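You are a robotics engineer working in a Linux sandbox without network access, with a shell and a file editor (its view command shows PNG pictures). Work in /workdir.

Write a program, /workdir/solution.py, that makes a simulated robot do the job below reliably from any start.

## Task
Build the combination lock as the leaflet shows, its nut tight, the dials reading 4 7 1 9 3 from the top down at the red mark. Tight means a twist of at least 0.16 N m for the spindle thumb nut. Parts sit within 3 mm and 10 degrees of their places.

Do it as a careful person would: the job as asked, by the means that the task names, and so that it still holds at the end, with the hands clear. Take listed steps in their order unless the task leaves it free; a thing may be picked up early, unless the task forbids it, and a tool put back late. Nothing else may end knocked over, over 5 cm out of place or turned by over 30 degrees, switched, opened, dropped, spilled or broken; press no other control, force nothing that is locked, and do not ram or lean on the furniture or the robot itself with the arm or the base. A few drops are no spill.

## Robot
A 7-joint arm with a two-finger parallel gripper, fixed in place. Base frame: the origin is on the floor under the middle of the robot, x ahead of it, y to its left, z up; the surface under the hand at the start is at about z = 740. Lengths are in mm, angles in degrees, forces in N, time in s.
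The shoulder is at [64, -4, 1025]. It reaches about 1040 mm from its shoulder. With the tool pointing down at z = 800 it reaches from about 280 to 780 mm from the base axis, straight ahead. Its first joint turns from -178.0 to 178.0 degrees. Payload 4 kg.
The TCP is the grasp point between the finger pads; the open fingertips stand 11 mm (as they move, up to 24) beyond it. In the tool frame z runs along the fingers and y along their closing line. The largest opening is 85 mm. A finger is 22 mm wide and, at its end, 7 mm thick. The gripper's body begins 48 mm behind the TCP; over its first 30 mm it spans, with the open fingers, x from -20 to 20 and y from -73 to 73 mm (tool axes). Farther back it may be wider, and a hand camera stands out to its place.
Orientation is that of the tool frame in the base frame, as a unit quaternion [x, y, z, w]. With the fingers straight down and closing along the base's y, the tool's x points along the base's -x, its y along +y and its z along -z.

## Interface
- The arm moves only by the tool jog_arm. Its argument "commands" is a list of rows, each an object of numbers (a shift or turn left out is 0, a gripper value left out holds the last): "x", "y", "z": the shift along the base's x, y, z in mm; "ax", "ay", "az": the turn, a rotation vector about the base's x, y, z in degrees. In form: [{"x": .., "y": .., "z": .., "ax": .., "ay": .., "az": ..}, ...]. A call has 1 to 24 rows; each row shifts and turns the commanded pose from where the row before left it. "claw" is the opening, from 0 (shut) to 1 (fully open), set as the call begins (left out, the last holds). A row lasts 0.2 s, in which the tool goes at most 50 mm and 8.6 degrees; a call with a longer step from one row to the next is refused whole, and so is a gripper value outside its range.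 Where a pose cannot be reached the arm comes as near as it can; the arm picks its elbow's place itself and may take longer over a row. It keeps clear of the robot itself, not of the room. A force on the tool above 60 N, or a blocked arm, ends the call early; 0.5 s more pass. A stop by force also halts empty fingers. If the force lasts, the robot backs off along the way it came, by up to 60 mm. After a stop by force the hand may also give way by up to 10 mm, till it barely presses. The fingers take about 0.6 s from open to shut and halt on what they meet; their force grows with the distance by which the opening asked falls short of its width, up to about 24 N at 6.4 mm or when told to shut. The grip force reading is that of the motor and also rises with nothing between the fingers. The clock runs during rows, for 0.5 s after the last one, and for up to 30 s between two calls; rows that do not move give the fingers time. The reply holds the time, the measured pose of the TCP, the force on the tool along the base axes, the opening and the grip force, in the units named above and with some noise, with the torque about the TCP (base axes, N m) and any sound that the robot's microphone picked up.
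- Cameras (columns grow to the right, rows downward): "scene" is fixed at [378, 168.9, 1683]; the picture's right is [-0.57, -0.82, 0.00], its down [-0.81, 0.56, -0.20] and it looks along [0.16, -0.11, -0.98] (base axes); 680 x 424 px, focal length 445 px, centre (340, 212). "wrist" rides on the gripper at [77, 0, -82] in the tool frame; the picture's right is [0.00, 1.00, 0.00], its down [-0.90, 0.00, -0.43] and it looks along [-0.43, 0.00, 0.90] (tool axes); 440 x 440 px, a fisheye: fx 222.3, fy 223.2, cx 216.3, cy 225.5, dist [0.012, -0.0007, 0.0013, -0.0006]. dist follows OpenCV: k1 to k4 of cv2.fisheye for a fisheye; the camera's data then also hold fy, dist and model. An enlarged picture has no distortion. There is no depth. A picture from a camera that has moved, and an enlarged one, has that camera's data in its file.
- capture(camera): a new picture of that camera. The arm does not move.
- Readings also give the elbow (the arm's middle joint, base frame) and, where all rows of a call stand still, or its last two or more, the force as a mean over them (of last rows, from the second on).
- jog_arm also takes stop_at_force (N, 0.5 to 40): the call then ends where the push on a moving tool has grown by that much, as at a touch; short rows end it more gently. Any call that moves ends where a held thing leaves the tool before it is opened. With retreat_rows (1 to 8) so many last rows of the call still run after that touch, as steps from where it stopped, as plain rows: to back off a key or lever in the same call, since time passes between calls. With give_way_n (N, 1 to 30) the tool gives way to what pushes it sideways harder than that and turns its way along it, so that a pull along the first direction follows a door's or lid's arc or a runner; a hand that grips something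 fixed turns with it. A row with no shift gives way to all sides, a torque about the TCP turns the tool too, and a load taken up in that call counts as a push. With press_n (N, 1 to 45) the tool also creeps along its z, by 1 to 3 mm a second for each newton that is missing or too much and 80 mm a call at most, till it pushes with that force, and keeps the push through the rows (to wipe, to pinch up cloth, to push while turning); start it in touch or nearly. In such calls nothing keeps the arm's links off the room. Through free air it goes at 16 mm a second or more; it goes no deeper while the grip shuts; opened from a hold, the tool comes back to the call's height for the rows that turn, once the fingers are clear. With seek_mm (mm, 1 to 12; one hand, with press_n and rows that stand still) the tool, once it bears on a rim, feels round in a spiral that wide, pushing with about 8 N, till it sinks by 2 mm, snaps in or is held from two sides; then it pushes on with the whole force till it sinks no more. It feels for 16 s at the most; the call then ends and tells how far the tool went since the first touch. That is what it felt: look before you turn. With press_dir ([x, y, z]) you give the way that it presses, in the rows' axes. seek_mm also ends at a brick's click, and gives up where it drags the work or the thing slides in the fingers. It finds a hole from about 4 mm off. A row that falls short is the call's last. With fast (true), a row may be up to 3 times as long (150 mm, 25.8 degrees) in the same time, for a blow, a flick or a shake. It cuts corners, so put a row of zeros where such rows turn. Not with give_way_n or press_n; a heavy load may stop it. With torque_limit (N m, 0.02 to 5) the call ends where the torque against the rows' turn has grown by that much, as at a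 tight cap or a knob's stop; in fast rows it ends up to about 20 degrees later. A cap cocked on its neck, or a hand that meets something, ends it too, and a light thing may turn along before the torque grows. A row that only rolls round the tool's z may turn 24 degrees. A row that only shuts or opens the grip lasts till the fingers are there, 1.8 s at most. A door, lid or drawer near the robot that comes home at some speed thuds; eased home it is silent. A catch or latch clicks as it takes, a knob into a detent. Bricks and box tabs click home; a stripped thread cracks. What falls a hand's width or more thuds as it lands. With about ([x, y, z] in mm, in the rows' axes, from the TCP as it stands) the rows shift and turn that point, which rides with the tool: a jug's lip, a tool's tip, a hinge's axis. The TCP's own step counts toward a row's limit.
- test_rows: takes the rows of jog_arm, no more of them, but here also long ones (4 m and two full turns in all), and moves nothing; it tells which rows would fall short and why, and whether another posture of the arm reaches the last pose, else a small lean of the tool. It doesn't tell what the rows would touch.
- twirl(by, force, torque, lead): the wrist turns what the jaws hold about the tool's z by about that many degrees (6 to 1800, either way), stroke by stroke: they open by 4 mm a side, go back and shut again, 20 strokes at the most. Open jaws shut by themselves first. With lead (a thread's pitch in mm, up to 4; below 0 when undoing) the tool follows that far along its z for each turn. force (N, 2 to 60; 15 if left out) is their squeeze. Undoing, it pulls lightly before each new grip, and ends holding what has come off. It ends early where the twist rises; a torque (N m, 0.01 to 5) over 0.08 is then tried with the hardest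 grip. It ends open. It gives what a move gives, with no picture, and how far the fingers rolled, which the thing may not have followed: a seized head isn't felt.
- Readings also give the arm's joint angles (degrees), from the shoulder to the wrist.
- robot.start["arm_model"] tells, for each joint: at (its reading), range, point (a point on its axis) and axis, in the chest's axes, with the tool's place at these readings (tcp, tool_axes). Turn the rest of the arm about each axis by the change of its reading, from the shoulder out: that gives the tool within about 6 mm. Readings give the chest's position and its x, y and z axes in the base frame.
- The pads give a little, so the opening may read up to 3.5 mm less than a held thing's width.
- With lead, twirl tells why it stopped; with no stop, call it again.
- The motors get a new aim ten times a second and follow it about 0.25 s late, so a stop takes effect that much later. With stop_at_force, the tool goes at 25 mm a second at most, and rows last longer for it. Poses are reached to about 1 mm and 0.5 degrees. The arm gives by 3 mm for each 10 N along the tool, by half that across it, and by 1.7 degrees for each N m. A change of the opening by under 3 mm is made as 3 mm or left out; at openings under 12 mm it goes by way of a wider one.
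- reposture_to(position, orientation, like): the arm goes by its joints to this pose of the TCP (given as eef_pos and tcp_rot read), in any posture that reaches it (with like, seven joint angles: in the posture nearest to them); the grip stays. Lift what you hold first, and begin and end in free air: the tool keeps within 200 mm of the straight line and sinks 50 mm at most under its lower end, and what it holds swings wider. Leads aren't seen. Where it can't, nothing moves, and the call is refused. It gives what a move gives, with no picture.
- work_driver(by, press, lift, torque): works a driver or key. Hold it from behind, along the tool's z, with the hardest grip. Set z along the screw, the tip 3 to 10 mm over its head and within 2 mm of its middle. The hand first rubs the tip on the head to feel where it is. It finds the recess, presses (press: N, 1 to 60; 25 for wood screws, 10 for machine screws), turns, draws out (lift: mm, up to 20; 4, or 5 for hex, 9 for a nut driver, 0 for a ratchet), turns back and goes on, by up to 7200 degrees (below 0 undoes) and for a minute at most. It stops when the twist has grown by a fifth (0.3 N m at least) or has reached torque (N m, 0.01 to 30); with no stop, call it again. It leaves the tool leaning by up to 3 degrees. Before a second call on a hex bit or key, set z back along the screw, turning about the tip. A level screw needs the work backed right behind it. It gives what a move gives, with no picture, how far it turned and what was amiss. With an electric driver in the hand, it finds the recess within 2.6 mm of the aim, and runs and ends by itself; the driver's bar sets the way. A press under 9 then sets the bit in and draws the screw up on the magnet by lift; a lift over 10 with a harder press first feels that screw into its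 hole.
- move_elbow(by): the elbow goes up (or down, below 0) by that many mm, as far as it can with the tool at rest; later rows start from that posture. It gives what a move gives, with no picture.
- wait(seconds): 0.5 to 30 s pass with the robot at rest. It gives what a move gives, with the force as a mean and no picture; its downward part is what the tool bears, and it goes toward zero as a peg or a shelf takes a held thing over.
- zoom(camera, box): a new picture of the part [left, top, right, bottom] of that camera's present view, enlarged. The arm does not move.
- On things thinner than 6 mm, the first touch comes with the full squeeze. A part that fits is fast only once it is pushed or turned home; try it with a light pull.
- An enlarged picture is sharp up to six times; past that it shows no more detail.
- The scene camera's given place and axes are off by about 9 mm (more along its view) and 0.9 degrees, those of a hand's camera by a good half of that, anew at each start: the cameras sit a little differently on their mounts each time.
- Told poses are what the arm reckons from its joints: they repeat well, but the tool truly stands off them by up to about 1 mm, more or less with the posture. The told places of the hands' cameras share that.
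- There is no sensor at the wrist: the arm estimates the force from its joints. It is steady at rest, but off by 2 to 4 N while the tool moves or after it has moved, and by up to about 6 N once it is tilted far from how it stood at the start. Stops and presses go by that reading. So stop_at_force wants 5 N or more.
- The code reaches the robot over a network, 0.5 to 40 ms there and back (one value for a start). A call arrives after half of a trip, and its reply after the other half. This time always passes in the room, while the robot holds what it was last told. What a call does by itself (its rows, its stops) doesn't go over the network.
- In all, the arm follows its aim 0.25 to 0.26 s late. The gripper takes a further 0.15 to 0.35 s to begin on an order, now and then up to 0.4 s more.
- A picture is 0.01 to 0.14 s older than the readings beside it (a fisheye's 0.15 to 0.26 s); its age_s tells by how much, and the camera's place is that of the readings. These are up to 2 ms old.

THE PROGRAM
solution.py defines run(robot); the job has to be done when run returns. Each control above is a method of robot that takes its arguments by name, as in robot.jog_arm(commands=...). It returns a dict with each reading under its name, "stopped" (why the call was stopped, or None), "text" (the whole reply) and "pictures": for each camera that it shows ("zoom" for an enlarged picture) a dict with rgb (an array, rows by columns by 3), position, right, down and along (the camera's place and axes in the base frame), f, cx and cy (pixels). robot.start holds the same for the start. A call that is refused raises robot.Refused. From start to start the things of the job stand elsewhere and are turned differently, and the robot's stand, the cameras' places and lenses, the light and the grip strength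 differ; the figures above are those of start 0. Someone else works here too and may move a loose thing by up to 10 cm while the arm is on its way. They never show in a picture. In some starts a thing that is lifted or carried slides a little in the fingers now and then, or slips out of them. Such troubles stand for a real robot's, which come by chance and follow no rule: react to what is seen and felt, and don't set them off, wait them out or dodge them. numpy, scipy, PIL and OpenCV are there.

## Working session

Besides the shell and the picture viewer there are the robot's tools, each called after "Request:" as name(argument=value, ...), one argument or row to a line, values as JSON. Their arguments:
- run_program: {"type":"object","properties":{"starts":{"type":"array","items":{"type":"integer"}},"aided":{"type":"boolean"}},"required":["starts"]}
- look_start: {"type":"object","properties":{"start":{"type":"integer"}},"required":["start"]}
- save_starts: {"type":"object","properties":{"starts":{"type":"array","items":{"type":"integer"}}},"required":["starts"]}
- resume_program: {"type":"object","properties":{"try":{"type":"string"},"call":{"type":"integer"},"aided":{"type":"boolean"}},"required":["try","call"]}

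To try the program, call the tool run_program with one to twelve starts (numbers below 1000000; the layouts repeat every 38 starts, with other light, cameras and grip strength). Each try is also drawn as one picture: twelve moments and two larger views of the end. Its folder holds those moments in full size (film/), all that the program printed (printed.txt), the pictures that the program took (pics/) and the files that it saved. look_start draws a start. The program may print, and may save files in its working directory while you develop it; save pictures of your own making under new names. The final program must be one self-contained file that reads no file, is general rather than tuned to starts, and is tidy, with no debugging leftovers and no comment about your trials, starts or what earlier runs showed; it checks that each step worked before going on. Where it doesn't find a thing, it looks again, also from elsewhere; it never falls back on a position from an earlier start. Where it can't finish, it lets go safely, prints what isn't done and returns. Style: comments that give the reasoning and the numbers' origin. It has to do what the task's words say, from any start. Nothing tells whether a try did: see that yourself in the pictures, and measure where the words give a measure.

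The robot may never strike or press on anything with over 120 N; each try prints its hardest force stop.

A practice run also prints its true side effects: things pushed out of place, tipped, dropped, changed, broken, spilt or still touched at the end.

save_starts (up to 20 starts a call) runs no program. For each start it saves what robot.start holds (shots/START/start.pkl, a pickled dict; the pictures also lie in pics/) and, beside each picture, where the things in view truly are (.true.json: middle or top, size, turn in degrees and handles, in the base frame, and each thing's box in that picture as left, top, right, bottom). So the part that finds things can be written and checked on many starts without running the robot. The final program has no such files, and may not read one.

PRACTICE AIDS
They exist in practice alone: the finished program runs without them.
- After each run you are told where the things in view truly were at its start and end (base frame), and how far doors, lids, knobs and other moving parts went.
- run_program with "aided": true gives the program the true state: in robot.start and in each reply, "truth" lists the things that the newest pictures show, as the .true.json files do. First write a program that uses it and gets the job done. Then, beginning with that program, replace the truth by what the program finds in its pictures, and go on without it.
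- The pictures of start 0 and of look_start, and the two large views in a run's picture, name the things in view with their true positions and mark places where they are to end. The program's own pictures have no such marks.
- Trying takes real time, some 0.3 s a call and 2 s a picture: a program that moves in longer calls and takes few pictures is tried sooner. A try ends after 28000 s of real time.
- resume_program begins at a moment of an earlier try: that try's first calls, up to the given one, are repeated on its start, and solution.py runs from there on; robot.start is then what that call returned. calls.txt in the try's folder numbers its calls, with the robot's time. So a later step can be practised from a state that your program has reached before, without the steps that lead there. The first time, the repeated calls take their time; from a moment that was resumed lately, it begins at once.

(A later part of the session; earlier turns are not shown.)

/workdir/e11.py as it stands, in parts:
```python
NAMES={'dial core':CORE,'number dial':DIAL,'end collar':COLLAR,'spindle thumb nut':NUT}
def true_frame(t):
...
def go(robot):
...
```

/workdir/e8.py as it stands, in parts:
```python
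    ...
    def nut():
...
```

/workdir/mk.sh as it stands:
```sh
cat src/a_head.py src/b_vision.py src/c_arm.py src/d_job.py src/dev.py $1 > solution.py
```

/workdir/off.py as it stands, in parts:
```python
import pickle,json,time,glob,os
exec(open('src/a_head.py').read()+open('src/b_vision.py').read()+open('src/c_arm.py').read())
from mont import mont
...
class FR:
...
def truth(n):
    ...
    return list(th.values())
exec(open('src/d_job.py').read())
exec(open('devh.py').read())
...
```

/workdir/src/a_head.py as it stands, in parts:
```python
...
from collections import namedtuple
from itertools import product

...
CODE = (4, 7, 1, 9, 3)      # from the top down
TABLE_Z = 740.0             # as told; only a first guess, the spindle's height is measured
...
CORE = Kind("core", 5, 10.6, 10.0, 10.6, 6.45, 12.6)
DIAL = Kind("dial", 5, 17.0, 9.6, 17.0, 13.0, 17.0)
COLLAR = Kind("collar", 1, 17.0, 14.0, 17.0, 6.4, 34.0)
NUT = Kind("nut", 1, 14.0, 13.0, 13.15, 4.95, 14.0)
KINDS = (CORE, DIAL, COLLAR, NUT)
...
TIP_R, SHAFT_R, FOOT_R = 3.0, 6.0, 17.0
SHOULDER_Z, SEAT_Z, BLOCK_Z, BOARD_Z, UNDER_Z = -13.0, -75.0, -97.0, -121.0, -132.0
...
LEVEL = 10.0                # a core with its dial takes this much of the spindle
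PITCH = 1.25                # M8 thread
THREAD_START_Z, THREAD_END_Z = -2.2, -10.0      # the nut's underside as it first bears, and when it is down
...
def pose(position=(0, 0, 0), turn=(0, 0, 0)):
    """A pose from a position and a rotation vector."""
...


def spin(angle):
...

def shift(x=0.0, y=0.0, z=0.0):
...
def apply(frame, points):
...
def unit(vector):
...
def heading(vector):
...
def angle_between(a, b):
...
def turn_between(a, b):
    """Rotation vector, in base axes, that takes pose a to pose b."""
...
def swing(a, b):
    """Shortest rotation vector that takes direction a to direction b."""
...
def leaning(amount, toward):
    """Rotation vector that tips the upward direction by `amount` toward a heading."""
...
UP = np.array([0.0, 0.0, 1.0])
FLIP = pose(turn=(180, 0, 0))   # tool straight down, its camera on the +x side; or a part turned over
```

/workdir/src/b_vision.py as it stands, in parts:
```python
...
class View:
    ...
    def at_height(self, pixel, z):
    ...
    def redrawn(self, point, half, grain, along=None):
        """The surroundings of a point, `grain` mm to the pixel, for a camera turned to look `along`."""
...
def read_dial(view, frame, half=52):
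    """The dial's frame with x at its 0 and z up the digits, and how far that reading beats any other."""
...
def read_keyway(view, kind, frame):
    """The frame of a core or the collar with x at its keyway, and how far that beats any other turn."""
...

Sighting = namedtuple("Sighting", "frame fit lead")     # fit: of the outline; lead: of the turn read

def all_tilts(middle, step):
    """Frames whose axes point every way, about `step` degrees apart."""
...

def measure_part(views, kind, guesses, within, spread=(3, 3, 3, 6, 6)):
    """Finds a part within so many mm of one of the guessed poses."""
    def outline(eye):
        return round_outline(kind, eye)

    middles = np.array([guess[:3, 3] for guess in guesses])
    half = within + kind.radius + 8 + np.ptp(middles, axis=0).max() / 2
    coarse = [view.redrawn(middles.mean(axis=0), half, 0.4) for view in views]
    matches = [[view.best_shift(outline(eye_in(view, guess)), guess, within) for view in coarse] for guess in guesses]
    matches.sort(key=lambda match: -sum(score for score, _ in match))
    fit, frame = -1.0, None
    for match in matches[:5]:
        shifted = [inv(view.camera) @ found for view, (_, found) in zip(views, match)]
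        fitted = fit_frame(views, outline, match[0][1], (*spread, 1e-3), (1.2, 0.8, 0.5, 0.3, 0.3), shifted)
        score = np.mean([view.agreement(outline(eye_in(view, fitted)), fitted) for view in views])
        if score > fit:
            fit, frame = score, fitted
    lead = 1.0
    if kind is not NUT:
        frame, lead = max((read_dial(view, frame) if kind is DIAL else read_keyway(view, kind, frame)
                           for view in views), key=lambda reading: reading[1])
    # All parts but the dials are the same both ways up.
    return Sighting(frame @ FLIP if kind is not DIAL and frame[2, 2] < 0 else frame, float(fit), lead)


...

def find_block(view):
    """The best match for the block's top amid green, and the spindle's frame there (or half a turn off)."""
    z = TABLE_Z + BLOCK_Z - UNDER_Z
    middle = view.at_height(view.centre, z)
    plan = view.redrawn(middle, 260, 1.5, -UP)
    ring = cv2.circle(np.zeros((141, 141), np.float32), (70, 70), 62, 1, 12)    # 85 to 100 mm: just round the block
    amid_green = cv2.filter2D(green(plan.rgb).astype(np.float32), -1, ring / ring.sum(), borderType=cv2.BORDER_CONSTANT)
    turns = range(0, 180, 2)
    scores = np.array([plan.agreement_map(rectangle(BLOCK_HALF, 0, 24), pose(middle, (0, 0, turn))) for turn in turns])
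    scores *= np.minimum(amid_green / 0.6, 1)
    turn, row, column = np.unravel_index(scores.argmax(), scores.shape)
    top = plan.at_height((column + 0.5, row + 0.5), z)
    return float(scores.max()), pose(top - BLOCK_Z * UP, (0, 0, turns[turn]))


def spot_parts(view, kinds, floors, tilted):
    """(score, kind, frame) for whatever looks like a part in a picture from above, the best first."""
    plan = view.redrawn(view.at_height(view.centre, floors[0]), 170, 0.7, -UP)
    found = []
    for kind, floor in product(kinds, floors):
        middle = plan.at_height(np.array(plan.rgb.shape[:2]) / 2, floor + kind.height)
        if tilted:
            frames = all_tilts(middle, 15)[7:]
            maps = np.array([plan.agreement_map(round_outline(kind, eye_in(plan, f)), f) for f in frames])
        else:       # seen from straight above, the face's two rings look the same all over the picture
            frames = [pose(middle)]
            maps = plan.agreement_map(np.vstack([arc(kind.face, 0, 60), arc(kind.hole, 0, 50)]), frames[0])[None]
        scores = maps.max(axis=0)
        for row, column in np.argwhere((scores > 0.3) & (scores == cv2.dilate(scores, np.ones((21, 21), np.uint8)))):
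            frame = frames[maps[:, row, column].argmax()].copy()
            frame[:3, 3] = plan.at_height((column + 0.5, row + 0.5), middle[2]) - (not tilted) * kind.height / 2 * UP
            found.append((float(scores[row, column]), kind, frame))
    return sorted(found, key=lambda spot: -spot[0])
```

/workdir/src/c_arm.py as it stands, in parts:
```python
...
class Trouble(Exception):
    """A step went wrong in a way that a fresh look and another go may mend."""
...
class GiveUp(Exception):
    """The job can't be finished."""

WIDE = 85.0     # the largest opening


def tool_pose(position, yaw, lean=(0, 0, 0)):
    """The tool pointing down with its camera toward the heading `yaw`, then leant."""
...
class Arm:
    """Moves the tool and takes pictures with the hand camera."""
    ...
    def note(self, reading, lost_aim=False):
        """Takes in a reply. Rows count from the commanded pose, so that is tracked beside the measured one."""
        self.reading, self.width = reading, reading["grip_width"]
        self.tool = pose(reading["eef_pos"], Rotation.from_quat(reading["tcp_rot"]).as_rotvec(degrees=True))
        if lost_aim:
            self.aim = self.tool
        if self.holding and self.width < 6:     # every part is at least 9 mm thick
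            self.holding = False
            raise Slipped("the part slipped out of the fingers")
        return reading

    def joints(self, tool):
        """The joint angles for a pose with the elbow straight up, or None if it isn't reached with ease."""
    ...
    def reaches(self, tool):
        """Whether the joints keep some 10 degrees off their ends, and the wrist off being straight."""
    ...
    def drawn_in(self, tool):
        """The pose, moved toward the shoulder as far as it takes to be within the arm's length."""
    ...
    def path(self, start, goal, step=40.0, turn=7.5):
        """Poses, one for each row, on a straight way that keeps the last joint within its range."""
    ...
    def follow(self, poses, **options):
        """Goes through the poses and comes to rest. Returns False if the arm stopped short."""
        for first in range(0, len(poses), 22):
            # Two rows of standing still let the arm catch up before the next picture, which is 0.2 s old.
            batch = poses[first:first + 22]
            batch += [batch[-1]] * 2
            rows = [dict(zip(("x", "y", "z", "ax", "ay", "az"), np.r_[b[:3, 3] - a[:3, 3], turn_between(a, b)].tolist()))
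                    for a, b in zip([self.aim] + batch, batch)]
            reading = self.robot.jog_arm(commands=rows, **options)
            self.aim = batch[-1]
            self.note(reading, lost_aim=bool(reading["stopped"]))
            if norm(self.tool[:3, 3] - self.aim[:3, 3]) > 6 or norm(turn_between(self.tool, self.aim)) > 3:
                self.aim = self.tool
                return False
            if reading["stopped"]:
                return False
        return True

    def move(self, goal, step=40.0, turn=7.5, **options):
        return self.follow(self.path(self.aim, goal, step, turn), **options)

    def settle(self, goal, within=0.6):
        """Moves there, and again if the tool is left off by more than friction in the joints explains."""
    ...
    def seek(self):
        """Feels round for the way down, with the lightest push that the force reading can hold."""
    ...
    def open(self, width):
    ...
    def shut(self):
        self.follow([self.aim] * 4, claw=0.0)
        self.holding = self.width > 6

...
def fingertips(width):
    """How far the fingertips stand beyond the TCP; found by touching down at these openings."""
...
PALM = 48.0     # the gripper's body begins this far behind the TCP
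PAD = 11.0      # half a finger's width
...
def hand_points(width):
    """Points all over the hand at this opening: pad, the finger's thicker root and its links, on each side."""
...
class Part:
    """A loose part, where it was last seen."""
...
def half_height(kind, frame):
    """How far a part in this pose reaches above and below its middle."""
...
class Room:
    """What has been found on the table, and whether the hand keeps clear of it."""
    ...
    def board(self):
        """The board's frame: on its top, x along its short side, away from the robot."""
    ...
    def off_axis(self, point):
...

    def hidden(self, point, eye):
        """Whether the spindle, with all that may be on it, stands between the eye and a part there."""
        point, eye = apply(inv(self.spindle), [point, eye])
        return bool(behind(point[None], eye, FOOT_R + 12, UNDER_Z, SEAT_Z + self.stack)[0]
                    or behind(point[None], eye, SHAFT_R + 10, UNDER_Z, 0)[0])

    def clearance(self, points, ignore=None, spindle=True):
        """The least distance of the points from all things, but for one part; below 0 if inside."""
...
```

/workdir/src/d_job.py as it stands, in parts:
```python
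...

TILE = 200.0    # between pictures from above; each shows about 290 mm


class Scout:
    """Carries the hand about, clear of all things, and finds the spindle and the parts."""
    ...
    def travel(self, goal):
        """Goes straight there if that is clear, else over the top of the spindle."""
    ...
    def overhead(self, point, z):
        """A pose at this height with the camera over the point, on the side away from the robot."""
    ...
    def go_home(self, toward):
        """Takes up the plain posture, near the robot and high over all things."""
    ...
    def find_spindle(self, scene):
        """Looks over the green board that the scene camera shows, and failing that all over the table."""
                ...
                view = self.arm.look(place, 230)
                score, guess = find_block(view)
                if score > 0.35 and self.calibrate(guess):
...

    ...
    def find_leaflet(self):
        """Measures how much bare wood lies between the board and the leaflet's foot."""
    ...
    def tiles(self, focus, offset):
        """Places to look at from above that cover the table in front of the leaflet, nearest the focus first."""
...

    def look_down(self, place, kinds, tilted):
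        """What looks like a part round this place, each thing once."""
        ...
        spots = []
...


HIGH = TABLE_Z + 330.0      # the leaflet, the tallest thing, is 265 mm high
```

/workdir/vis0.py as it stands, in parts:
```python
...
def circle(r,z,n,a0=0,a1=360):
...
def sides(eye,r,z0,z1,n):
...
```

View /tmp/a.png

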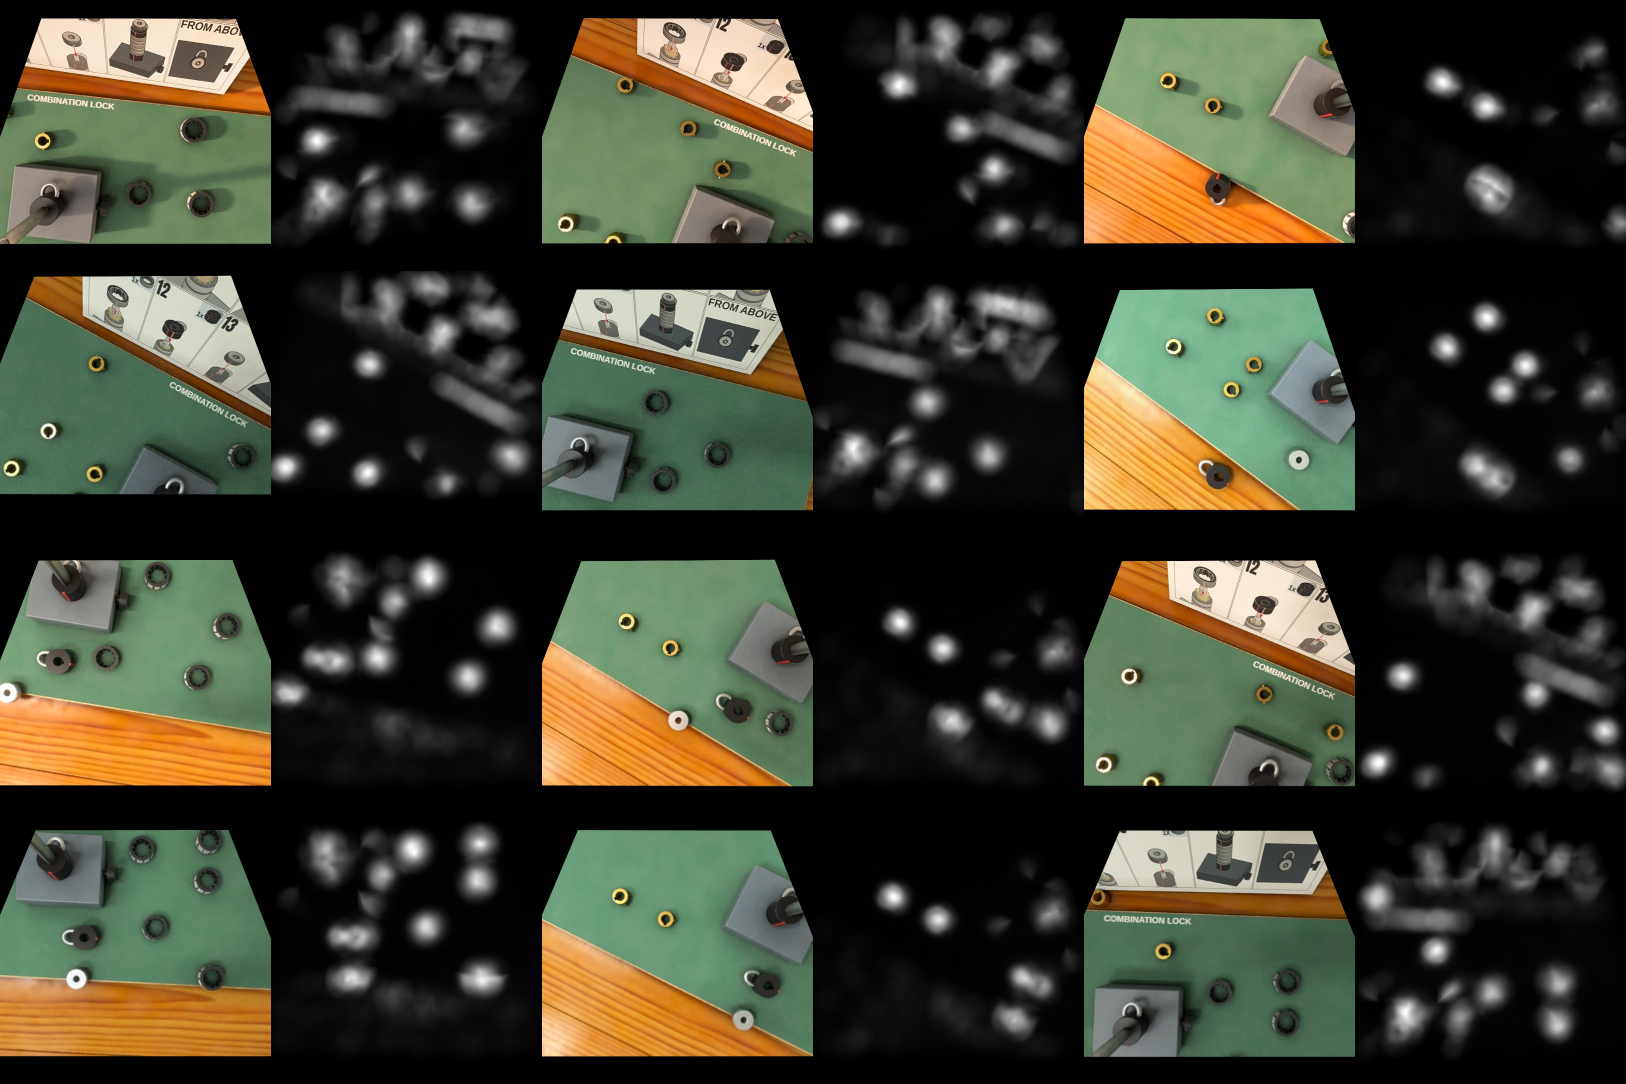

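```bash
cd /workdir && python3 - <<'E'
s=open('src/b_vision.py').read()
a=s.index('def spot_parts')
s=s[:a]+'''def spot_things(view, place):
    """(score, point) for all small things in a picture from above, whatever their kind, colour or tilt.

    Such a thing has strong edges that run every way; grain and borders run one way only.
    """
    plan = view.redrawn(place, 200, 0.7, -UP)
    xx, yy, xy = (plan.dx ** 2).sum(2), (plan.dy ** 2).sum(2), (plan.dx * plan.dy).sum(2)
    disc = cv2.GaussianBlur(cv2.circle(np.zeros((51, 51), np.float32), (25, 25), 24, 1, -1), (0, 0), 3)     # a dial's size
    total, along, across = (cv2.filter2D(term / (xx + yy + 0.2 ** 2), -1, disc / disc.sum(), borderType=cv2.BORDER_CONSTANT)
                            for term in (xx + yy, xx - yy, 2 * xy))
    scores = total - np.hypot(along, across)
    peaks = (scores > 0.1) & (scores == cv2.dilate(scores, np.ones((31, 31), np.uint8)))
    return [(float(scores[row, column]), plan.at_height((column + 0.5, row + 0.5), place[2]))
            for row, column in np.argwhere(peaks)]
'''
s=s.replace('''def find_block(view):''','def find_block(view, place):').replace("    middle = view.at_height(view.centre, z)\n","    middle = np.r_[place[:2], z]\n")
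s=s.replace("coarse = [view.redrawn(middles.mean(axis=0), half, 0.4) for view in views]","coarse = [view.redrawn(middles.mean(axis=0), half, max(0.4, half / 80)) for view in views]")
s=s.replace('''    lead = 1.0
    if kind is not NUT:
        frame, lead = max((read_dial(view, frame) if kind is DIAL else read_keyway(view, kind, frame)
                           for view in views), key=lambda reading: reading[1])
    # All parts but the dials are the same both ways up.
    return Sighting(frame @ FLIP if kind is not DIAL and frame[2, 2] < 0 else frame, float(fit), lead)
''','''    read = True
    if kind is not NUT:
        turned, lead = max((read_dial(view, frame) if kind is DIAL else read_keyway(view, kind, frame)
                            for view in views), key=lambda reading: reading[1])
        read = lead > (0.03 if kind is DIAL else 0.25)
        frame = turned if read else frame
    # All parts but the dials are the same both ways up.
    return Sighting(kind, frame @ FLIP if kind is not DIAL and frame[2, 2] < 0 else frame, float(fit), read)
''')
s=s.replace('''Sighting = namedtuple("Sighting", "frame fit lead")     # fit: of the outline; lead: of the turn read''',
'''# fit: the outline's agreement with the edges; read: whether the turn about the axis is seen, not just as guessed.
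Sighting = namedtuple("Sighting", "kind frame fit read")
CLEAR_FIT, FAIR_FIT = 0.72, 0.5''')
s=s.replace('''def measure_part(''','''def tilt_of(frame):
    return angle_between(UP, frame[:3, 2])


def measure_part(''')
open('src/b_vision.py','w').write(s)

s=open('src/c_arm.py').read()
s=s.replace("if self.holding and self.width < 6:     # every part is at least 9 mm thick","if self.holding and self.width < THINNEST:")
s=s.replace("WIDE = 85.0     # the largest opening","WIDE = 85.0         # the largest opening\nTHINNEST = 17.0     # every part is wider than this, and the spindle with its key is narrower")
s=s.replace("self.holding = self.width > 6","self.holding = self.width > THINNEST")
s=s.replace('''            if reading["stopped"]:
                return False
        return True
''','''            if reading["stopped"]:
                if self.holding:    # if the part has left, the fingers need a moment to show it
                    self.note(self.robot.wait(seconds=1.0))
                return False
        return True
''')
s=s.replace('''            if norm(self.tool[:3, 3] - self.aim[:3, 3]) > 6 or norm(turn_between(self.tool, self.aim)) > 3:
                self.aim = self.tool
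                return False
            if reading["stopped"]:
                if self.holding:    # if the part has left, the fingers need a moment to show it
                    self.note(self.robot.wait(seconds=1.0))
                return False
''','''            if reading["stopped"] and self.holding:     # if the part has left, the fingers need a moment to show it
                self.note(self.robot.wait(seconds=1.0))
            if reading["stopped"] or norm(self.tool[:3, 3] - self.aim[:3, 3]) > 6 or norm(turn_between(self.tool, self.aim)) > 3:
                self.aim = self.tool
                return False
''')
open('src/c_arm.py','w').write(s)

s=open('src/d_job.py').read()
s=s.replace("score, guess = find_block(view)","score, guess = find_block(view, place)")
s=s.replace("TILE = 200.0    # between pictures from above; each shows about 290 mm\n","HIGH = TABLE_Z + 330.0      # the leaflet, the tallest thing, is 265 mm high\nTILE = 200.0                # between pictures from above; each shows about 300 mm\n")
a=s.index('    def look_down')
s=s[:a]+'''    def survey(self, focus, needed):
        """Looks over the table, from the focus outward, till as many parts of each kind are known as needed."""
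        room, examined = self.room, []

        def missing():
            return [kind for kind in KINDS if sum(part.kind is kind for part in room.parts) < needed.count(kind)]

        def examine(spots):
            for _, point in sorted(spots, key=lambda spot: -spot[0]):
                if (missing() and all(norm((point - part.middle)[:2]) > part.kind.span + 5 for part in room.parts)
                        and all(norm(point - other) > 15 for other in examined)):
                    examined.append(point)
                    self.identify(point, missing())

        self.arm.open(WIDE)
        for offset in (0.0, TILE / 2):      # the second round sees each place from another side
            doubtful = []
            for place in self.tiles(focus, offset):
                if not missing():
                    return
                self.travel(self.overhead(place, room.cruise))
                view = self.arm.look(place, 145)
                spots = [(score, point) for score, point in spot_things(view, place + 5 * UP) if point[0] > 250
                         and apply(inv(room.board), point)[0] < room.leaflet - 5 and not room.hidden(point, view.eye)]
                # Parts score 0.27 and more, the board's lettering and ends mostly under 0.25.
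                examine([spot for spot in spots if spot[0] > 0.25])
                doubtful += [spot for spot in spots if spot[0] <= 0.25]
            examine(sorted(doubtful, key=lambda spot: -spot[0])[:40])

    def viewpoints(self, point):
        """Poses for a close look at a point from some 32 degrees off the vertical, the handiest first."""
        arm, room = self.arm, self.room
        outward, points, options = heading(point - arm.shoulder), hand_points(arm.width), []
        for yaw, lean, far in product(range(-150, 151, 30), (0, 15, 30), (62, 110)):
            tool = tool_pose(point, outward + yaw, leaning(lean, outward + 180)) @ shift(x=8, z=-far)
            eye = (tool @ arm.mount)[:3, 3]
            slant = angle_between(UP, eye - point)
            if 18 < slant < 55 and arm.reaches(tool) and not room.hidden(point, eye) and room.clearance(apply(tool, points)) > 10:
                options.append((abs(slant - 32) + lean / 3 + far / 3 + norm(turn_between(arm.aim, tool)) / 10, tool))
        return [tool for _, tool in sorted(options, key=lambda option: option[0])]

    def identify(self, point, missing):
        """Finds out which part lies at a point, and how: in one look if it lies flat, else from three sides."""
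        room, views, best = self.room, [], None
        for tool in self.viewpoints(point):
            eye = (tool @ self.arm.mount)[:3, 3]
            if len(views) < 3 and all(angle_between(eye - point, view.eye - point) > 30 for view in views):
                self.travel(tool)
                views.append(self.arm.look(point, 42))
                floors = room.floors if room.off_axis(point) < 85 else room.floors[:2]
                best = max((measure_part(views[-1:], kind, [pose((*point[:2], z + kind.height / 2)) for z in floors], 22)
                            for kind in KINDS), key=lambda seen: seen.fit)
                if best.fit > CLEAR_FIT and best.read and room.lies_flat(best.kind, best.frame):
                    break
        else:
            if not views:
                return
            best = max((measure_part(views, kind, all_tilts(point, 13), 22, (4, 4, 4, 8, 8)) for kind in missing),
                       key=lambda seen: seen.fit)
        if best.fit > FAIR_FIT:
            room.parts = [part for part in room.parts if norm(part.middle - best.frame[:3, 3]) > 9]
            room.parts.append(Part(best.kind, room.laid(best.kind, best.frame, views[-1].eye)))

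    def inspection_poses(self):
        """Poses for a slanted look at the spindle from different sides, beginning at the red mark."""
        arm, room = self.arm, self.room
        mark, points, chosen = heading(room.spindle[:3, 0]), hand_points(arm.width), []
        for offset in sorted(range(-165, 181, 15), key=abs):
            tool = tool_pose(room.spindle[:3, 3] - 40 * UP, mark + offset, leaning(22, mark + offset)) @ shift(z=-100)
            if all(abs(offset - other) > 40 for other in chosen) and arm.reaches(tool) and room.clearance(apply(tool, points)) > 10:
                chosen.append(offset)
                yield tool


# ---------------------------------------------------------------------------------- taking hold

TIP_GAP = 2.2       # the fingertips stay this far above a part's underside: twice the arm's error
SIDE_GAP = 6.0      # between each open finger and the part
HOVER = 20.0        # a held part is measured with its underside this high over the spindle's tip


def held(kind, side, pitch):
    """A part's frame in the tool's, the camera toward the part's heading `side`, pitched between the pads.

    The more the pitch, the nearer the part sits to the pads' lowest corner, so that they keep off the floor.
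    """
    sine, cosine, sign = np.sin(np.radians(pitch)), np.cos(np.radians(pitch)), np.copysign(1, pitch)
    corner = np.array([sign * PAD, 0, fingertips(2 * kind.radius)])
    up, inward = np.array([-sine, 0, -cosine]), np.array([-sign * cosine, 0, abs(sine)])
    middle = corner + up * (kind.height / 2 - TIP_GAP) + inward * max(PAD - abs(pitch) / 3, 1.5)
    return pose(middle, (0, pitch, 0)) @ FLIP @ spin(-side)


def awkwardness(kind, side):
    """How badly the pads meet a part with the camera toward this side of it; up to 10 it sits firmly."""
    off_keyway = 90 - abs(90 - side % 180)
    if kind is DIAL:        # ten-sided to the touch, with its corners under the digits
        return 2 * abs(18 - (side + 18) % 36)
    if kind is CORE:        # within 38 degrees of the keyway the pads meet the lugs
        return (90 - off_keyway) / 6 if off_keyway > 38 else 40
    if kind is COLLAR:      # beyond 20 degrees they meet the loop
        return off_keyway / 6 if off_keyway < 20 else np.inf
    return 0


def opening(kind):
    return 2 * (kind.radius + SIDE_GAP) + (2 if kind is CORE else 0)


def approach(tool):
    """The way to a hold: along the fingers, and straight down for the last bit, past the board's edge."""
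    above = shift(z=12) @ tool
    return [above @ shift(z=-30), above @ shift(z=-15), above, shift(z=6) @ tool, tool]


Step = namedtuple("Step", "kind seat turn name")    # seat: the height of the underside on the spindle


def leaflet_steps():
    for level, digit in enumerate(reversed(CODE)):
        yield Step(CORE, SEAT_Z + level * LEVEL, 0, f"core {level + 1}")
        yield Step(DIAL, SEAT_Z + level * LEVEL, -36 * digit, f"dial {level + 1} (at {digit})")
    yield Step(COLLAR, SEAT_Z + len(CODE) * LEVEL, 0, "end collar")
    yield Step(NUT, THREAD_START_Z, 0, "thumb nut")


class Planner:
    """Chooses holds that the arm reaches and that keep the hand clear."""

    def __init__(self, arm, room):
        self.arm, self.room = arm, room

    def place(self, step, height=None):
        """The step's part on the spindle's axis, in its seat or with its underside at this height."""
        return self.room.spindle @ pose((0, 0, (step.seat if height is None else height) + step.kind.height / 2), (0, 0, step.turn))

    def room_for(self, tool, kind, part=None):
        """The hand's least clearance on its way to and from a hold; below 0 if it isn't reached."""
        way = approach(tool)
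        if not all(self.arm.reaches(p) for p in (way[0], way[2], tool)):
            return -1
        points = hand_points(opening(kind))
        points = np.vstack([apply(p, points) for p in way[::2]] + [apply(tool, hand_points(2 * kind.radius))])
        return self.room.clearance(points, ignore=part)

    def fits_spindle(self, step, hold):
        """Whether a part so held can be measured over the spindle and slid down it."""
        tools = [self.place(step, height) @ inv(hold) for height in (HOVER, step.seat)]
        return (tilt_of(tools[0] @ FLIP) < (3 if step.kind is NUT else 25)      # twirling goes round the tool's z
                and all(self.arm.reaches(tool) for tool in tools)
                and self.room.clearance(apply(tools[1], hand_points(opening(step.kind))), spindle=False) > 5)

    def holds(self, kind, pitches, worst):
        """(cost, hold) for all ways to hold this kind of part, the cheapest first."""
        costs = [(awkwardness(kind, side) + abs(pitch) / 2, side, pitch) for side, pitch in product(range(0, 360, 9), pitches)
                 if awkwardness(kind, side) <= worst]
        return [(cost, held(kind, side, pitch)) for cost, side, pitch in sorted(costs)]

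    def best(self, part, holds, suits):
        """The cheapest hold with room for it, counting tight room and a wound-up wrist as costs."""
        best, lowest = None, np.inf
        for cost, hold in holds:
            if cost >= lowest:
                break
            tool = part.frame @ inv(hold)
            gap = self.room_for(tool, part.kind, part)
            if gap > 0.7:
                cost += abs(self.arm.joints(tool)[6]) / 40 + 15 * max(0, 2 - gap)
                if cost < lowest and suits(hold):
                    best, lowest = hold, cost
        return best

    def straight_hold(self, part, step):
        """A hold in which a part goes from where it lies to the spindle, or None."""
        # Pitched more toward the camera, a held part's wall would be out of its sight.
        holds = self.holds(part.kind, (0, 10, -10, 20), 10)
        if self.room.off_axis(part.middle) < SHAFT_R:
            holds = self.holds(part.kind, (0, 10), 10)
            return next((hold for _, hold in holds if self.fits_spindle(step, hold)
                         and all(self.arm.reaches(p @ inv(hold)) for p in (part.frame, shift(z=HOVER - step.seat) @ part.frame))), None)
        if not self.room.lies_flat(part.kind, part.frame):
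            return None
        return self.best(part, holds, lambda hold: self.fits_spindle(step, hold))

    def moving_hold(self, part):
        """A hold in which a part can be laid on a free spot, right side up or on its way there, or None."""
        if tilt_of(part.frame) < 120:
            holds = self.holds(part.kind, (0, 10, -10, 20, -20, 30, -30, 38, -38, 45, -45), 50)
        else:   # upside down: taken as flatly as the hand allows, to swing it over as far as can be
            holds = [(60 - abs(pitch) + cost - abs(pitch) / 2, hold @ FLIP) for pitch in (-60, -55, -45, 45)
                     for cost, hold in self.holds(part.kind, (pitch,), 50)]
            holds.sort(key=lambda option: option[0])
        return self.best(part, holds, lambda hold: self.resting_pose(part.kind, hold, part.middle, part) is not None)

    def resting_pose(self, kind, hold, near, part=None):
        """The tool's pose that lays a held part on a free spot of the board within easy reach, or None."""
        room = self.room
        spots = [spot for spot in apply(room.board, list(product(range(-100, 81, 45), range(-270, 271, 45), [0])))
                 if room.off_axis(spot) > 125 and 430 < norm((spot - self.arm.shoulder)[:2]) < 660
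                 and all(norm(spot - other.middle) > other.kind.span + kind.span + 25 for other in room.parts if other is not part)]
        spots.sort(key=lambda spot: norm(spot - near))
        # What can't be laid flat is let go leaning: below 74 degrees a dial falls flat, else it stays on its rim.
        for tilt, spot in product((0, 65, 72, 90), spots[:8]):
            options = []
            for turn in range(0, 360, 30):
                frame = spin(turn)
                frame = pose(turn=tilt * unit(swing(-(frame @ inv(hold))[:3, 2], UP))) @ frame
                frame[:3, 3] = spot + half_height(kind, frame) * UP
                tool = frame @ inv(hold)
                if tilt_of(tool @ FLIP) < 62 and self.room_for(tool, kind, part) > 0.7:
                    options.append((abs(self.arm.joints(tool)[6]), turn, tool))
            if options:
                return min(options)[2]
        return None


# ---------------------------------------------------------------------------------- the job

TWISTS = (0.25, 0.21, 0.18)     # N m, all above the 0.16 asked for; the lower ones in case the pads slip first


class Job:
    """Goes through the leaflet's steps, and mends what goes wrong on the way."""

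    def __init__(self, robot):
        self.robot, self.arm = robot, Arm(robot)
        self.scout = Scout(self.arm)
        self.room = self.planner = None
        self.steps = list(leaflet_steps())      # those still to do
        self.hold = None            # the held part's frame in the tool's
        self.refusals = 0           # how often the part in this hold wouldn't go on
        self.lost_near = None       # where to begin looking for parts that are unaccounted for
        self.on_spindle = False     # whether the step's part may be on the spindle
        self.felt_seat = False      # whether it was felt to reach its seat

    def build(self):
        self.persist("finding the spindle", self.get_bearings)
        while self.steps:
            step = self.steps[0]
            self.persist(step.name, lambda: self.advance(step))
            self.room.stack = min(step.seat, THREAD_END_Z) + step.kind.height - SEAT_Z
            self.steps.pop(0)

    def persist(self, name, action):
        """Repeats an action till it reports success, backing off after each trouble."""
        troubled = False
        for _ in range(16):
            try:
                if troubled:
                    self.back_off()
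                troubled = False
                if action():
                    return
            except (Trouble, self.robot.Refused) as trouble:
                print(f"{name}: {trouble}")
                troubled = True
                if isinstance(trouble, Slipped):
                    self.lost_near = self.arm.tool[:3, 3]
                    self.on_spindle = self.room.off_axis(self.lost_near) < 60
        raise GiveUp(f"{name}: too many tries")

    def back_off(self):
        """Leaves the spindle, or whatever is under the hand, straight upward."""
        arm = self.arm
        if not arm.holding and arm.width < opening(DIAL) - 3:
            arm.open(arm.width + 2 * SIDE_GAP)
        top = self.room.cruise if self.room else HIGH
        if arm.aim[2, 3] < top and not arm.move(arm.drawn_in(shift(z=top - arm.aim[2, 3]) @ arm.aim), step=10):
            self.scout.go_home(heading(arm.tool[:3, 3]))

    def get_bearings(self):
        self.scout.find_spindle(self.robot.start["pictures"]["scene"])
        self.scout.find_leaflet()
        self.room = self.scout.room
        self.planner = Planner(self.arm, self.room)
        self.lost_near = apply(self.room.board, (TILE / 2, TILE / 2, 0))
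        return True

    def advance(self, step):
        """One go at getting the step's part into its place. True once it is seen to be there."""
        if not self.arm.holding:
            part = self.inspect(step) if self.on_spindle else None
            if part and step.kind is NUT:
                return self.tighten(step, part)
            if part and self.in_place(step, part.frame):
                self.on_spindle, self.lost_near = False, None
                return True
            self.on_spindle = part is not None
            if not self.pick(*self.choose(step, part)):
                return False
        if self.refusals < 2 and self.planner.fits_spindle(step, self.hold):
            self.put_on(step)
        else:
            self.set_down(step.kind)
        return False

    def in_place(self, step, frame):
        """Within the task's 3 mm and 10 degrees, with some to spare for the measurement."""
        place = self.planner.place(step)
        return abs(frame[2, 3] - place[2, 3]) < 2.4 and (step.kind is not DIAL or norm(turn_between(place, frame)) < 8)

    def inspect(self, step):
        """The step's part as it sits on the spindle, at whatever height, or None if it isn't on it."""
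        kind, felt_seat, self.felt_seat = step.kind, self.felt_seat, False
        lowest = THREAD_END_Z if kind is NUT else step.seat
        guesses = [self.planner.place(step, height) for height in np.arange(lowest, lowest + 13 if felt_seat else 2, 3)]
        middle, span = (guesses[0][:3, 3] + guesses[-1][:3, 3]) / 2, guesses[-1][2, 3] - guesses[0][2, 3]
        self.arm.open(WIDE)
        for tool in islice(self.scout.inspection_poses(), 3):
            self.scout.travel(tool)
            seen = measure_part([self.arm.look(middle, 24 + span / 2.5)], kind, guesses, 2.5, (0.5, 0.5, 3, 3, 3))
            if seen.fit > FAIR_FIT and seen.frame[2, 3] > guesses[0][2, 3] - 3 and (seen.read or kind is not DIAL):
                return Part(kind, seen.frame)
        return Part(kind, self.planner.place(step)) if felt_seat else None

    def choose(self, step, part):
        """The part to take next, if none is given, and its hold."""
        room, planner = self.room, self.planner
        parts = [part] if part else [part for part in room.parts if part.kind is step.kind]
        if not part and (self.lost_near is not None or not parts):
            self.scout.survey(room.board[:3, 3] if self.lost_near is None else self.lost_near, [s.kind for s in self.steps])
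            self.lost_near = None
            parts = [part for part in room.parts if part.kind is step.kind]
        parts.sort(key=lambda part: (part.failures, room.off_axis(part.middle)))
        for find_hold, part in product((lambda part: planner.straight_hold(part, step), planner.moving_hold), parts):
            hold = find_hold(part)
            if hold is not None:
                return part, hold
        raise GiveUp(f"no {step.kind.name} " + ("can be reached" if parts else "was found"))

    def pick(self, part, hold):
        """Takes a part after a last look. False if it has moved, so that another hold is needed."""
        arm, room, kind = self.arm, self.room, part.kind
        arm.open(opening(kind))
        if self.on_spindle:
            tool = part.frame @ inv(hold)
            way = [shift(z=self.planner.room.spindle[2, 3] + HOVER + kind.height / 2 - part.middle[2]) @ tool, tool]
            self.scout.travel(way[0])
        else:
            self.scout.travel(approach(part.frame @ inv(hold))[0])
            view = arm.look(part.middle, kind.radius + 10)
            seen = measure_part([view], kind, [part.frame], 8, (2, 2, 2, 2, 2))
            if seen.fit < FAIR_FIT:
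                room.parts.remove(part)
                self.lost_near = part.middle
                raise Trouble(f"the {kind.name} isn't where it was")
            before, part.frame = part.frame, room.laid(kind, seen.frame, view.eye)
            if norm(part.middle - before[:3, 3]) > 3 or norm(turn_between(before, part.frame)) > 8:
                return False
            way = approach(part.frame @ inv(hold))[1:]
        arm.settle(way[0])
        part.failures += 1
        if not arm.follow([p for a, b in zip(way, way[1:]) for p in arm.path(a, b, step=4)], stop_at_force=10):
            raise Trouble(f"the fingers met something on their way to the {kind.name}")
        arm.shut()
        # The pads give by up to 3.5 mm, and a core's lugs add 4 mm.
        if not -4 < arm.width - 2 * kind.radius < 5:
            arm.open(opening(kind))
            raise Trouble(f"the fingers didn't close on the {kind.name}")
        self.hold, self.refusals, self.on_spindle = hold, 0, False
        if part in room.parts:
            room.parts.remove(part)
        if not arm.follow([p for a, b in zip(way[::-1], way[-2::-1]) for p in arm.path(a, b, step=8)]):
            raise Trouble(f"the {kind.name} didn't come up freely")
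        return True

    def set_down(self, kind):
        """Lays the held part on a free spot and looks how it lies."""
        arm = self.arm
        tool = self.planner.resting_pose(kind, self.hold, arm.tool[:3, 3])
        if tool is None:
            raise GiveUp("there is no free spot on the board")
        way = approach(tool)
        self.scout.travel(way[0])
        arm.follow(way[1:3])
        arm.move(shift(z=-1) @ tool, step=2, stop_at_force=7)
        arm.open(opening(kind))
        arm.follow(way[-2::-1])
        arm.open(WIDE)
        self.lost_near = (tool @ self.hold)[:3, 3]
        self.scout.identify(self.lost_near, [kind])

    def put_on(self, step):
        """Measures how the part sits in the fingers, slides it down the spindle and lets go."""
        arm, kind, planner = self.arm, step.kind, self.planner
        self.scout.travel(planner.place(step, HOVER) @ inv(self.hold))
        # Between the pads a part can only slide and pitch.
        guesses = [arm.tool @ pose(self.hold[:3, 3], (0, pitch, 0)) @ shift(*-self.hold[:3, 3]) @ self.hold for pitch in (0, -12, 12)]
        seen = measure_part([arm.look(guesses[0][:3, 3], kind.radius + 9)], kind, guesses, 7)
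        self.refusals += 1
        if seen.fit < FAIR_FIT:
            raise Trouble(f"the {kind.name} can't be made out in the fingers")
        self.hold = inv(arm.tool) @ seen.frame
        if not planner.fits_spindle(step, self.hold):
            raise Trouble(f"the {kind.name} has turned in the fingers")

        def tool_at(height):
            return planner.place(step, height) @ inv(self.hold)

        def height():
            return apply(inv(self.room.spindle) @ arm.tool, self.hold[:3, 3])[2] - kind.height / 2

        # At the lowest level the palm would meet the spindle's tip, so the part slides the last few mm by itself.
        palm = apply(inv(self.room.spindle) @ tool_at(step.seat), (0, 0, -PALM))[2]
        lowest = step.seat + max(0, 1.5 - palm)
        arm.settle(tool_at(4))
        arm.move(tool_at(lowest - (2 if kind is NUT else 0.3)), step=2.5, stop_at_force=10)
        if height() > lowest + (1.2 if kind is NUT else 2.5):
            arm.seek()
        if height() > lowest + (1.2 if kind is NUT else 2.5):
            raise Trouble(f"the {kind.name} doesn't go down to its seat")
        self.on_spindle = self.felt_seat = True
        if kind is NUT:
            self.twirl(360, TWISTS[0])
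        else:
            arm.open(opening(kind))
        arm.move(arm.drawn_in(shift(z=self.room.cruise - arm.aim[2, 3]) @ arm.aim), step=15)

    def twirl(self, angle, twist):
        """Turns the nut, and tells whether the twist was reached."""
        self.arm.holding = False
        reply = self.arm.note(self.robot.twirl(by=angle, lead=np.copysign(PITCH, angle), torque=twist), lost_aim=True)
        return "twist" in (reply["stopped"] or "")

    def tighten(self, step, nut):
        """Runs the nut down from where it is seen to sit. True once it is down and has twice borne the twist."""
        arm = self.arm
        to_go = apply(inv(self.room.spindle), nut.middle)[2] - NUT.height / 2 - THREAD_END_Z
        hold = self.planner.straight_hold(Part(NUT, self.planner.place(step)), step)
        tool = self.planner.place(step, THREAD_END_Z + max(to_go, 0) + 1) @ inv(hold)
        arm.open(opening(NUT))
        self.scout.travel(shift(z=HOVER + 5) @ tool)
        arm.settle(shift(z=NUT.height) @ tool)
        if not arm.move(tool, step=3, stop_at_force=10):
            raise Trouble("the fingers met the nut from above")
        tight = False
        if to_go > 1.5:
            self.twirl(min(900, 360 * to_go / PITCH), TWISTS[0])
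        else:
            for twist in TWISTS:
                tight = self.twirl(450 if twist == TWISTS[0] else 90, twist) and self.twirl(90, twist)
                if tight:
                    break
        self.felt_seat = True
        arm.move(arm.drawn_in(shift(z=self.room.cruise - arm.aim[2, 3]) @ arm.aim), step=15)
        return tight

    def check(self):
        """Reads the finished lock; returns the names of the dials that don't show their digit at the mark."""
        self.arm.open(WIDE)
        wrong = [step for step in leaflet_steps() if step.kind is DIAL]
        for tool in islice(self.scout.inspection_poses(), 2):
            if wrong:
                self.scout.travel(tool)
                view = self.arm.look(apply(self.room.spindle, (0, 0, SEAT_Z + 2.5 * LEVEL)), 36)
                wrong = [step for step in wrong if norm(turn_between(
                    self.planner.place(step), read_dial(view, self.planner.place(step))[0])) > 10]
        return [step.name for step in wrong]

    def leave(self):
        """Puts down what is held and takes the hand away."""
        try:
            self.back_off()
            if self.arm.holding:
                self.set_down(self.steps[0].kind)
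                self.back_off()
            self.arm.open(WIDE)
            if self.room:
                self.scout.travel(self.scout.overhead(0.75 * self.room.spindle[:3, 3], HIGH))
        except (Trouble, GiveUp, self.robot.Refused) as trouble:
            print(f"leaving: {trouble}")


def run(robot):
    job = Job(robot)
    try:
        job.build()
        wrong = job.check()
        print("Not at the red mark: " + ", ".join(wrong) if wrong else "The lock is built and its nut is tight.")
    except (Trouble, GiveUp, robot.Refused) as reason:
        print(f"Stopped, {reason}. Not done: " + (", ".join(step.name for step in job.steps) or "the last check"))
    job.leave()
'''
open('src/d_job.py','w').write(s)

s=open('src/c_arm.py').read()
s=s.replace('''    def hidden(self''','''    def lies_flat(self, kind, frame):
        """Whether a measured pose is, within its errors, that of a part lying on a face."""
        return abs(frame[2, 2]) > np.cos(np.radians(5)) and np.abs(frame[2, 3] - kind.height / 2 - self.floors).min() < 3

    def laid(self, kind, frame, eye):
        """A measured pose, made exact if the part lies flat: one view tells the distance worst."""
        if not self.lies_flat(kind, frame):
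            return frame
        z = min(self.floors + kind.height / 2, key=lambda z: abs(z - frame[2, 3]))
        exact = pose(turn=swing(frame[:3, 2], np.sign(frame[2, 2]) * UP)) @ frame
        exact[:3, 3] = eye + (frame[:3, 3] - eye) * (z - eye[2]) / (frame[2, 3] - eye[2])
        return exact

    def hidden(self''')
open('src/c_arm.py','w').write(s)
s=open('src/a_head.py').read()
s=s.replace("from itertools import product","from itertools import islice, product")
open('src/a_head.py','w').write(s)
E
cat > devrun.py <<'E'
# ---- instrumentation
import traceback
DATA=[]; STACK=[]; OUT=[]
def rel(A,B):
    R=inv(A)@B; return np.r_[R[:3,3],swing(UP,R[:3,2])[:2],heading(R[:3,0])]
def dlog(*a): OUT.append(' '.join(str(x) for x in a))
def traced(cls,name,show=None):
    f=getattr(cls,name)
    def g(self,*a,**k):
        STACK.append(name); t0=time.process_time()
        try:
            r=f(self,*a,**k)
            if show: dlog('  '*len(STACK)+name,show(self,r,*a),f'[{time.process_time()-t0:.1f}s]')
            return r
        except Exception as e:
            if show: dlog('  '*len(STACK)+name,'RAISED',repr(e),'| stopped:',JOB[0].arm.reading['stopped'],'w',JOB[0].arm.width,'at',JOB[0].arm.tool[:3,3],'t',JOB[0].arm.reading['clock'],JOB[0].arm.reading['joint angles'])
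            raise
        finally: STACK.pop()
    setattr(cls,name,g)
JOB=[]
def fr(F): return f'{F[:3,3].round(1)} tilt {tilt_of(F):.1f} yaw {heading(F[:3,0]):.1f}'
def hd(H): return 'None' if H is None else f'{H[:3,3].round(1)} pitch {np.degrees(np.arctan2(-H[0,2],-H[2,2])):.1f} roll {np.degrees(np.arcsin(H[1,2])):.1f} side {heading(H[0,:2]):.0f}'
_look=Arm.look
def look(self,P,half):
    v=_look(self,P,half); v.index=len(DATA)
    DATA.append(dict(tag=STACK[-1] if STACK else '',jpg=cv2.imencode('.png',v.rgb)[1],tool=self.tool,mount=self.mount,f=v.focal,c=v.centre,P=P,half=half,t=self.reading['clock'],calls=[],width=self.width)); return v
Arm.look=look
_mp=measure_part
def measure_part(views,kind,guesses,*a):
    r=_mp(views,kind,guesses,*a)
    DATA[views[-1].index]['calls'].append(dict(views=[v.index for v in views],kind=kind.name,guesses=guesses if len(guesses)<40 else guesses[0][:3,3],args=a,frame=r.frame,fit=r.fit,read=r.read))
    if STACK[-1]!='identify' or r.fit>.45: dlog('  '*len(STACK)+f'  see#{[v.index for v in views]}',kind.name,fr(r.frame),f'fit {r.fit:.2f}',r.read,'' if STACK[-1]=='identify' else rel(guesses[0],r.frame).round(1))
    return r
_init=Job.__init__
def init(self,robot): JOB.append(self); _init(self,robot)
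Job.__init__=init
_follow=Arm.follow
def follow(self,poses,**k):
    r=_follow(self,poses,**k)
    if not r: dlog('  '*len(STACK)+'  short',self.tool[:3,3].round(1),'to',poses[-1][:3,3].round(1),self.reading['contact_force'],(self.reading['stopped'] or '')[:70],self.reading['joint angles'])
    return r
Arm.follow=follow
traced(Scout,'calibrate',lambda s,r,g:f'{r} {fr(s.room.spindle)}')
traced(Scout,'find_spindle'); traced(Scout,'find_leaflet',lambda s,r:s.room.leaflet)
traced(Scout,'survey',lambda s,r,*a:f'{len(s.room.parts)} parts')
traced(Scout,'identify',lambda s,r,p,m:f'{p.round()} -> {len(s.room.parts)}')
traced(Scout,'go_home',lambda s,r,t:s.arm.reading['joint angles'])
traced(Arm,'seek',lambda s,r:f'{s.tool[:3,3]} {s.reading["stopped"]}')
traced(Job,'choose',lambda s,r,step,p:f'{step.name} {fr(r[0].frame)} hold {hd(r[1])}')
traced(Job,'pick',lambda s,r,p,h:f'{r} w {s.arm.width} t {s.arm.reading["clock"]} q {s.arm.reading["joint angles"]}')
traced(Job,'put_on',lambda s,r,st:f'{hd(s.hold)}')
traced(Job,'set_down',lambda s,r,k:'')
traced(Job,'inspect',lambda s,r,st:r and rel(s.planner.place(st),r.frame).round(1))
traced(Job,'twirl',lambda s,r,a,t:f'{a:.0f} {t} {r} rolled {s.arm.reading.get("fingers rolled")} {s.arm.reading["stopped"]} {s.arm.tool[:3,3]}')
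traced(Job,'tighten',lambda s,r,*a:r); traced(Job,'check',lambda s,r:r); traced(Job,'back_off',lambda s,r:s.arm.reading['clock'])
_run=run
def run(robot):
    try: _run(robot)
    except Exception: print(traceback.format_exc())
    finally:
        room=JOB[0].scout.room
        DATA.append(dict(tag='end',spindle=room and room.spindle,leaflet=room and room.leaflet))
        pickle.dump(DATA,open('data.pkl','wb')); open('log.txt','w').write('\n'.join(OUT)+'\n')
E
sh mk.sh devrun.py; python3 -c "import solution"
cat > t8.py <<'E'
exec(open('off.py').read())
import sys
for n in range(20):
    a=Arm(FR(n)); T=truth(n)
    S=[t for t in T if t['name']=='lock spindle']
    c=np.array(S[0]['centre'][:2])+[0,8] if S else {1:(660,170),5:(610,170),15:(660,270)}[n]
    room=Room(pose((*c,872),(0,0,180))); room.leaflet=178
    room.parts=[Part(NAMES[t['name']],true_frame(t)) for t in T if t['name'] in NAMES]
    pl=Planner(a,room); out=[]; t0=time.time()
    for step in leaflet_steps():
        parts=sorted([p for p in room.parts if p.kind is step.kind],key=lambda p:room.off_axis(p.middle))
        got=None
        for p in parts:
            h=pl.straight_hold(p,step)
            if h is not None: got=p; out.append(f'{np.degrees(np.arctan2(-h[0,2],-h[2,2])):.0f}'); break
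        if not got:
            for p in parts:
                h=pl.moving_hold(p)
                if h is not None: got=p; out.append(f'M{np.degrees(np.arctan2(-h[0,2],-h[2,2])):.0f}{p.middle.round()}'); break
        if not got: got=parts[0]; out.append(f'FAIL{got.middle}')
        room.parts.remove(got); room.stack=step.seat+step.kind.height-SEAT_Z
    print(n,round(time.time()-t0,1),' '.join(out))
E
python3 t8.py
```

```text
0 0.5 -0 -0 -0 -0 -0 -0 -0 -0 -0 -0 -0 -0
1 0.5 -0 -0 -10 -0 -0 -0 -0 -10 20 -0 10 -0
2 0.5 -0 -0 -10 -0 -0 -0 -0 -0 20 -0 -0 -0
3 0.6 -0 -0 -0 -0 -10 -0 20 -0 -0 -0 -0 -0
4 0.5 -10 -0 -0 -0 -0 -0 -0 -0 -0 -0 -0 -0
5 0.6 -0 -0 -0 -0 -0 -0 -0 -0 -10 -0 20 -0
6 1.3 -0 -0 -0 -0 -10 -0 -0 -0 M-45[778. 194. 745.] -0 -0 -0
7 0.7 -0 -0 -0 -0 -0 -0 M-30[843. 275. 756.] -0 M-38[839. 323. 756.] -0 -0 -0
8 0.6 -0 -0 -0 -0 -0 -0 -0 -0 -0 -0 -0 -0
9 0.6 -10 -0 -0 -0 -0 -0 -10 -0 -0 -0 -0 -0
10 0.5 -10 -0 -10 -0 -0 -0 20 -0 -0 -0 -0 -0
11 0.5 -0 -0 -10 -0 -10 -0 -0 -0 -0 -0 -0 -0
12 0.5 -0 -0 -0 -0 -0 -0 -0 -0 -0 -0 -0 -0
13 0.5 -0 -0 -0 -0 -0 -0 -0 -0 -0 -0 -10 -0
14 0.6 -0 -0 -0 -0 -0 -0 -0 -0 -0 -0 -0 -0
15 1.1 -0 -0 -0 -10 -10 -0 -0 -0 M-30[772. 436. 756.] -0 FAIL[480.3  311.51 747.  ] -0
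16 0.6 -0 -0 -0 -0 -10 -0 -0 -0 -0 -0 -0 -0
17 0.8 -0 -0 -0 -0 -0 -0 -10 -0 -0 10 -0 -0
18 1.7 -0 -0 -0 -0 -10 -0 -10 -0 -0 -0 FAIL[449.96 326.12 750.  ] M38[453. 189. 753.]
19 1.3 -0 -0 -0 -0 -0 -0 -10 -0 -0 -0 FAIL[432.66 161.17 747.  ] -0
```

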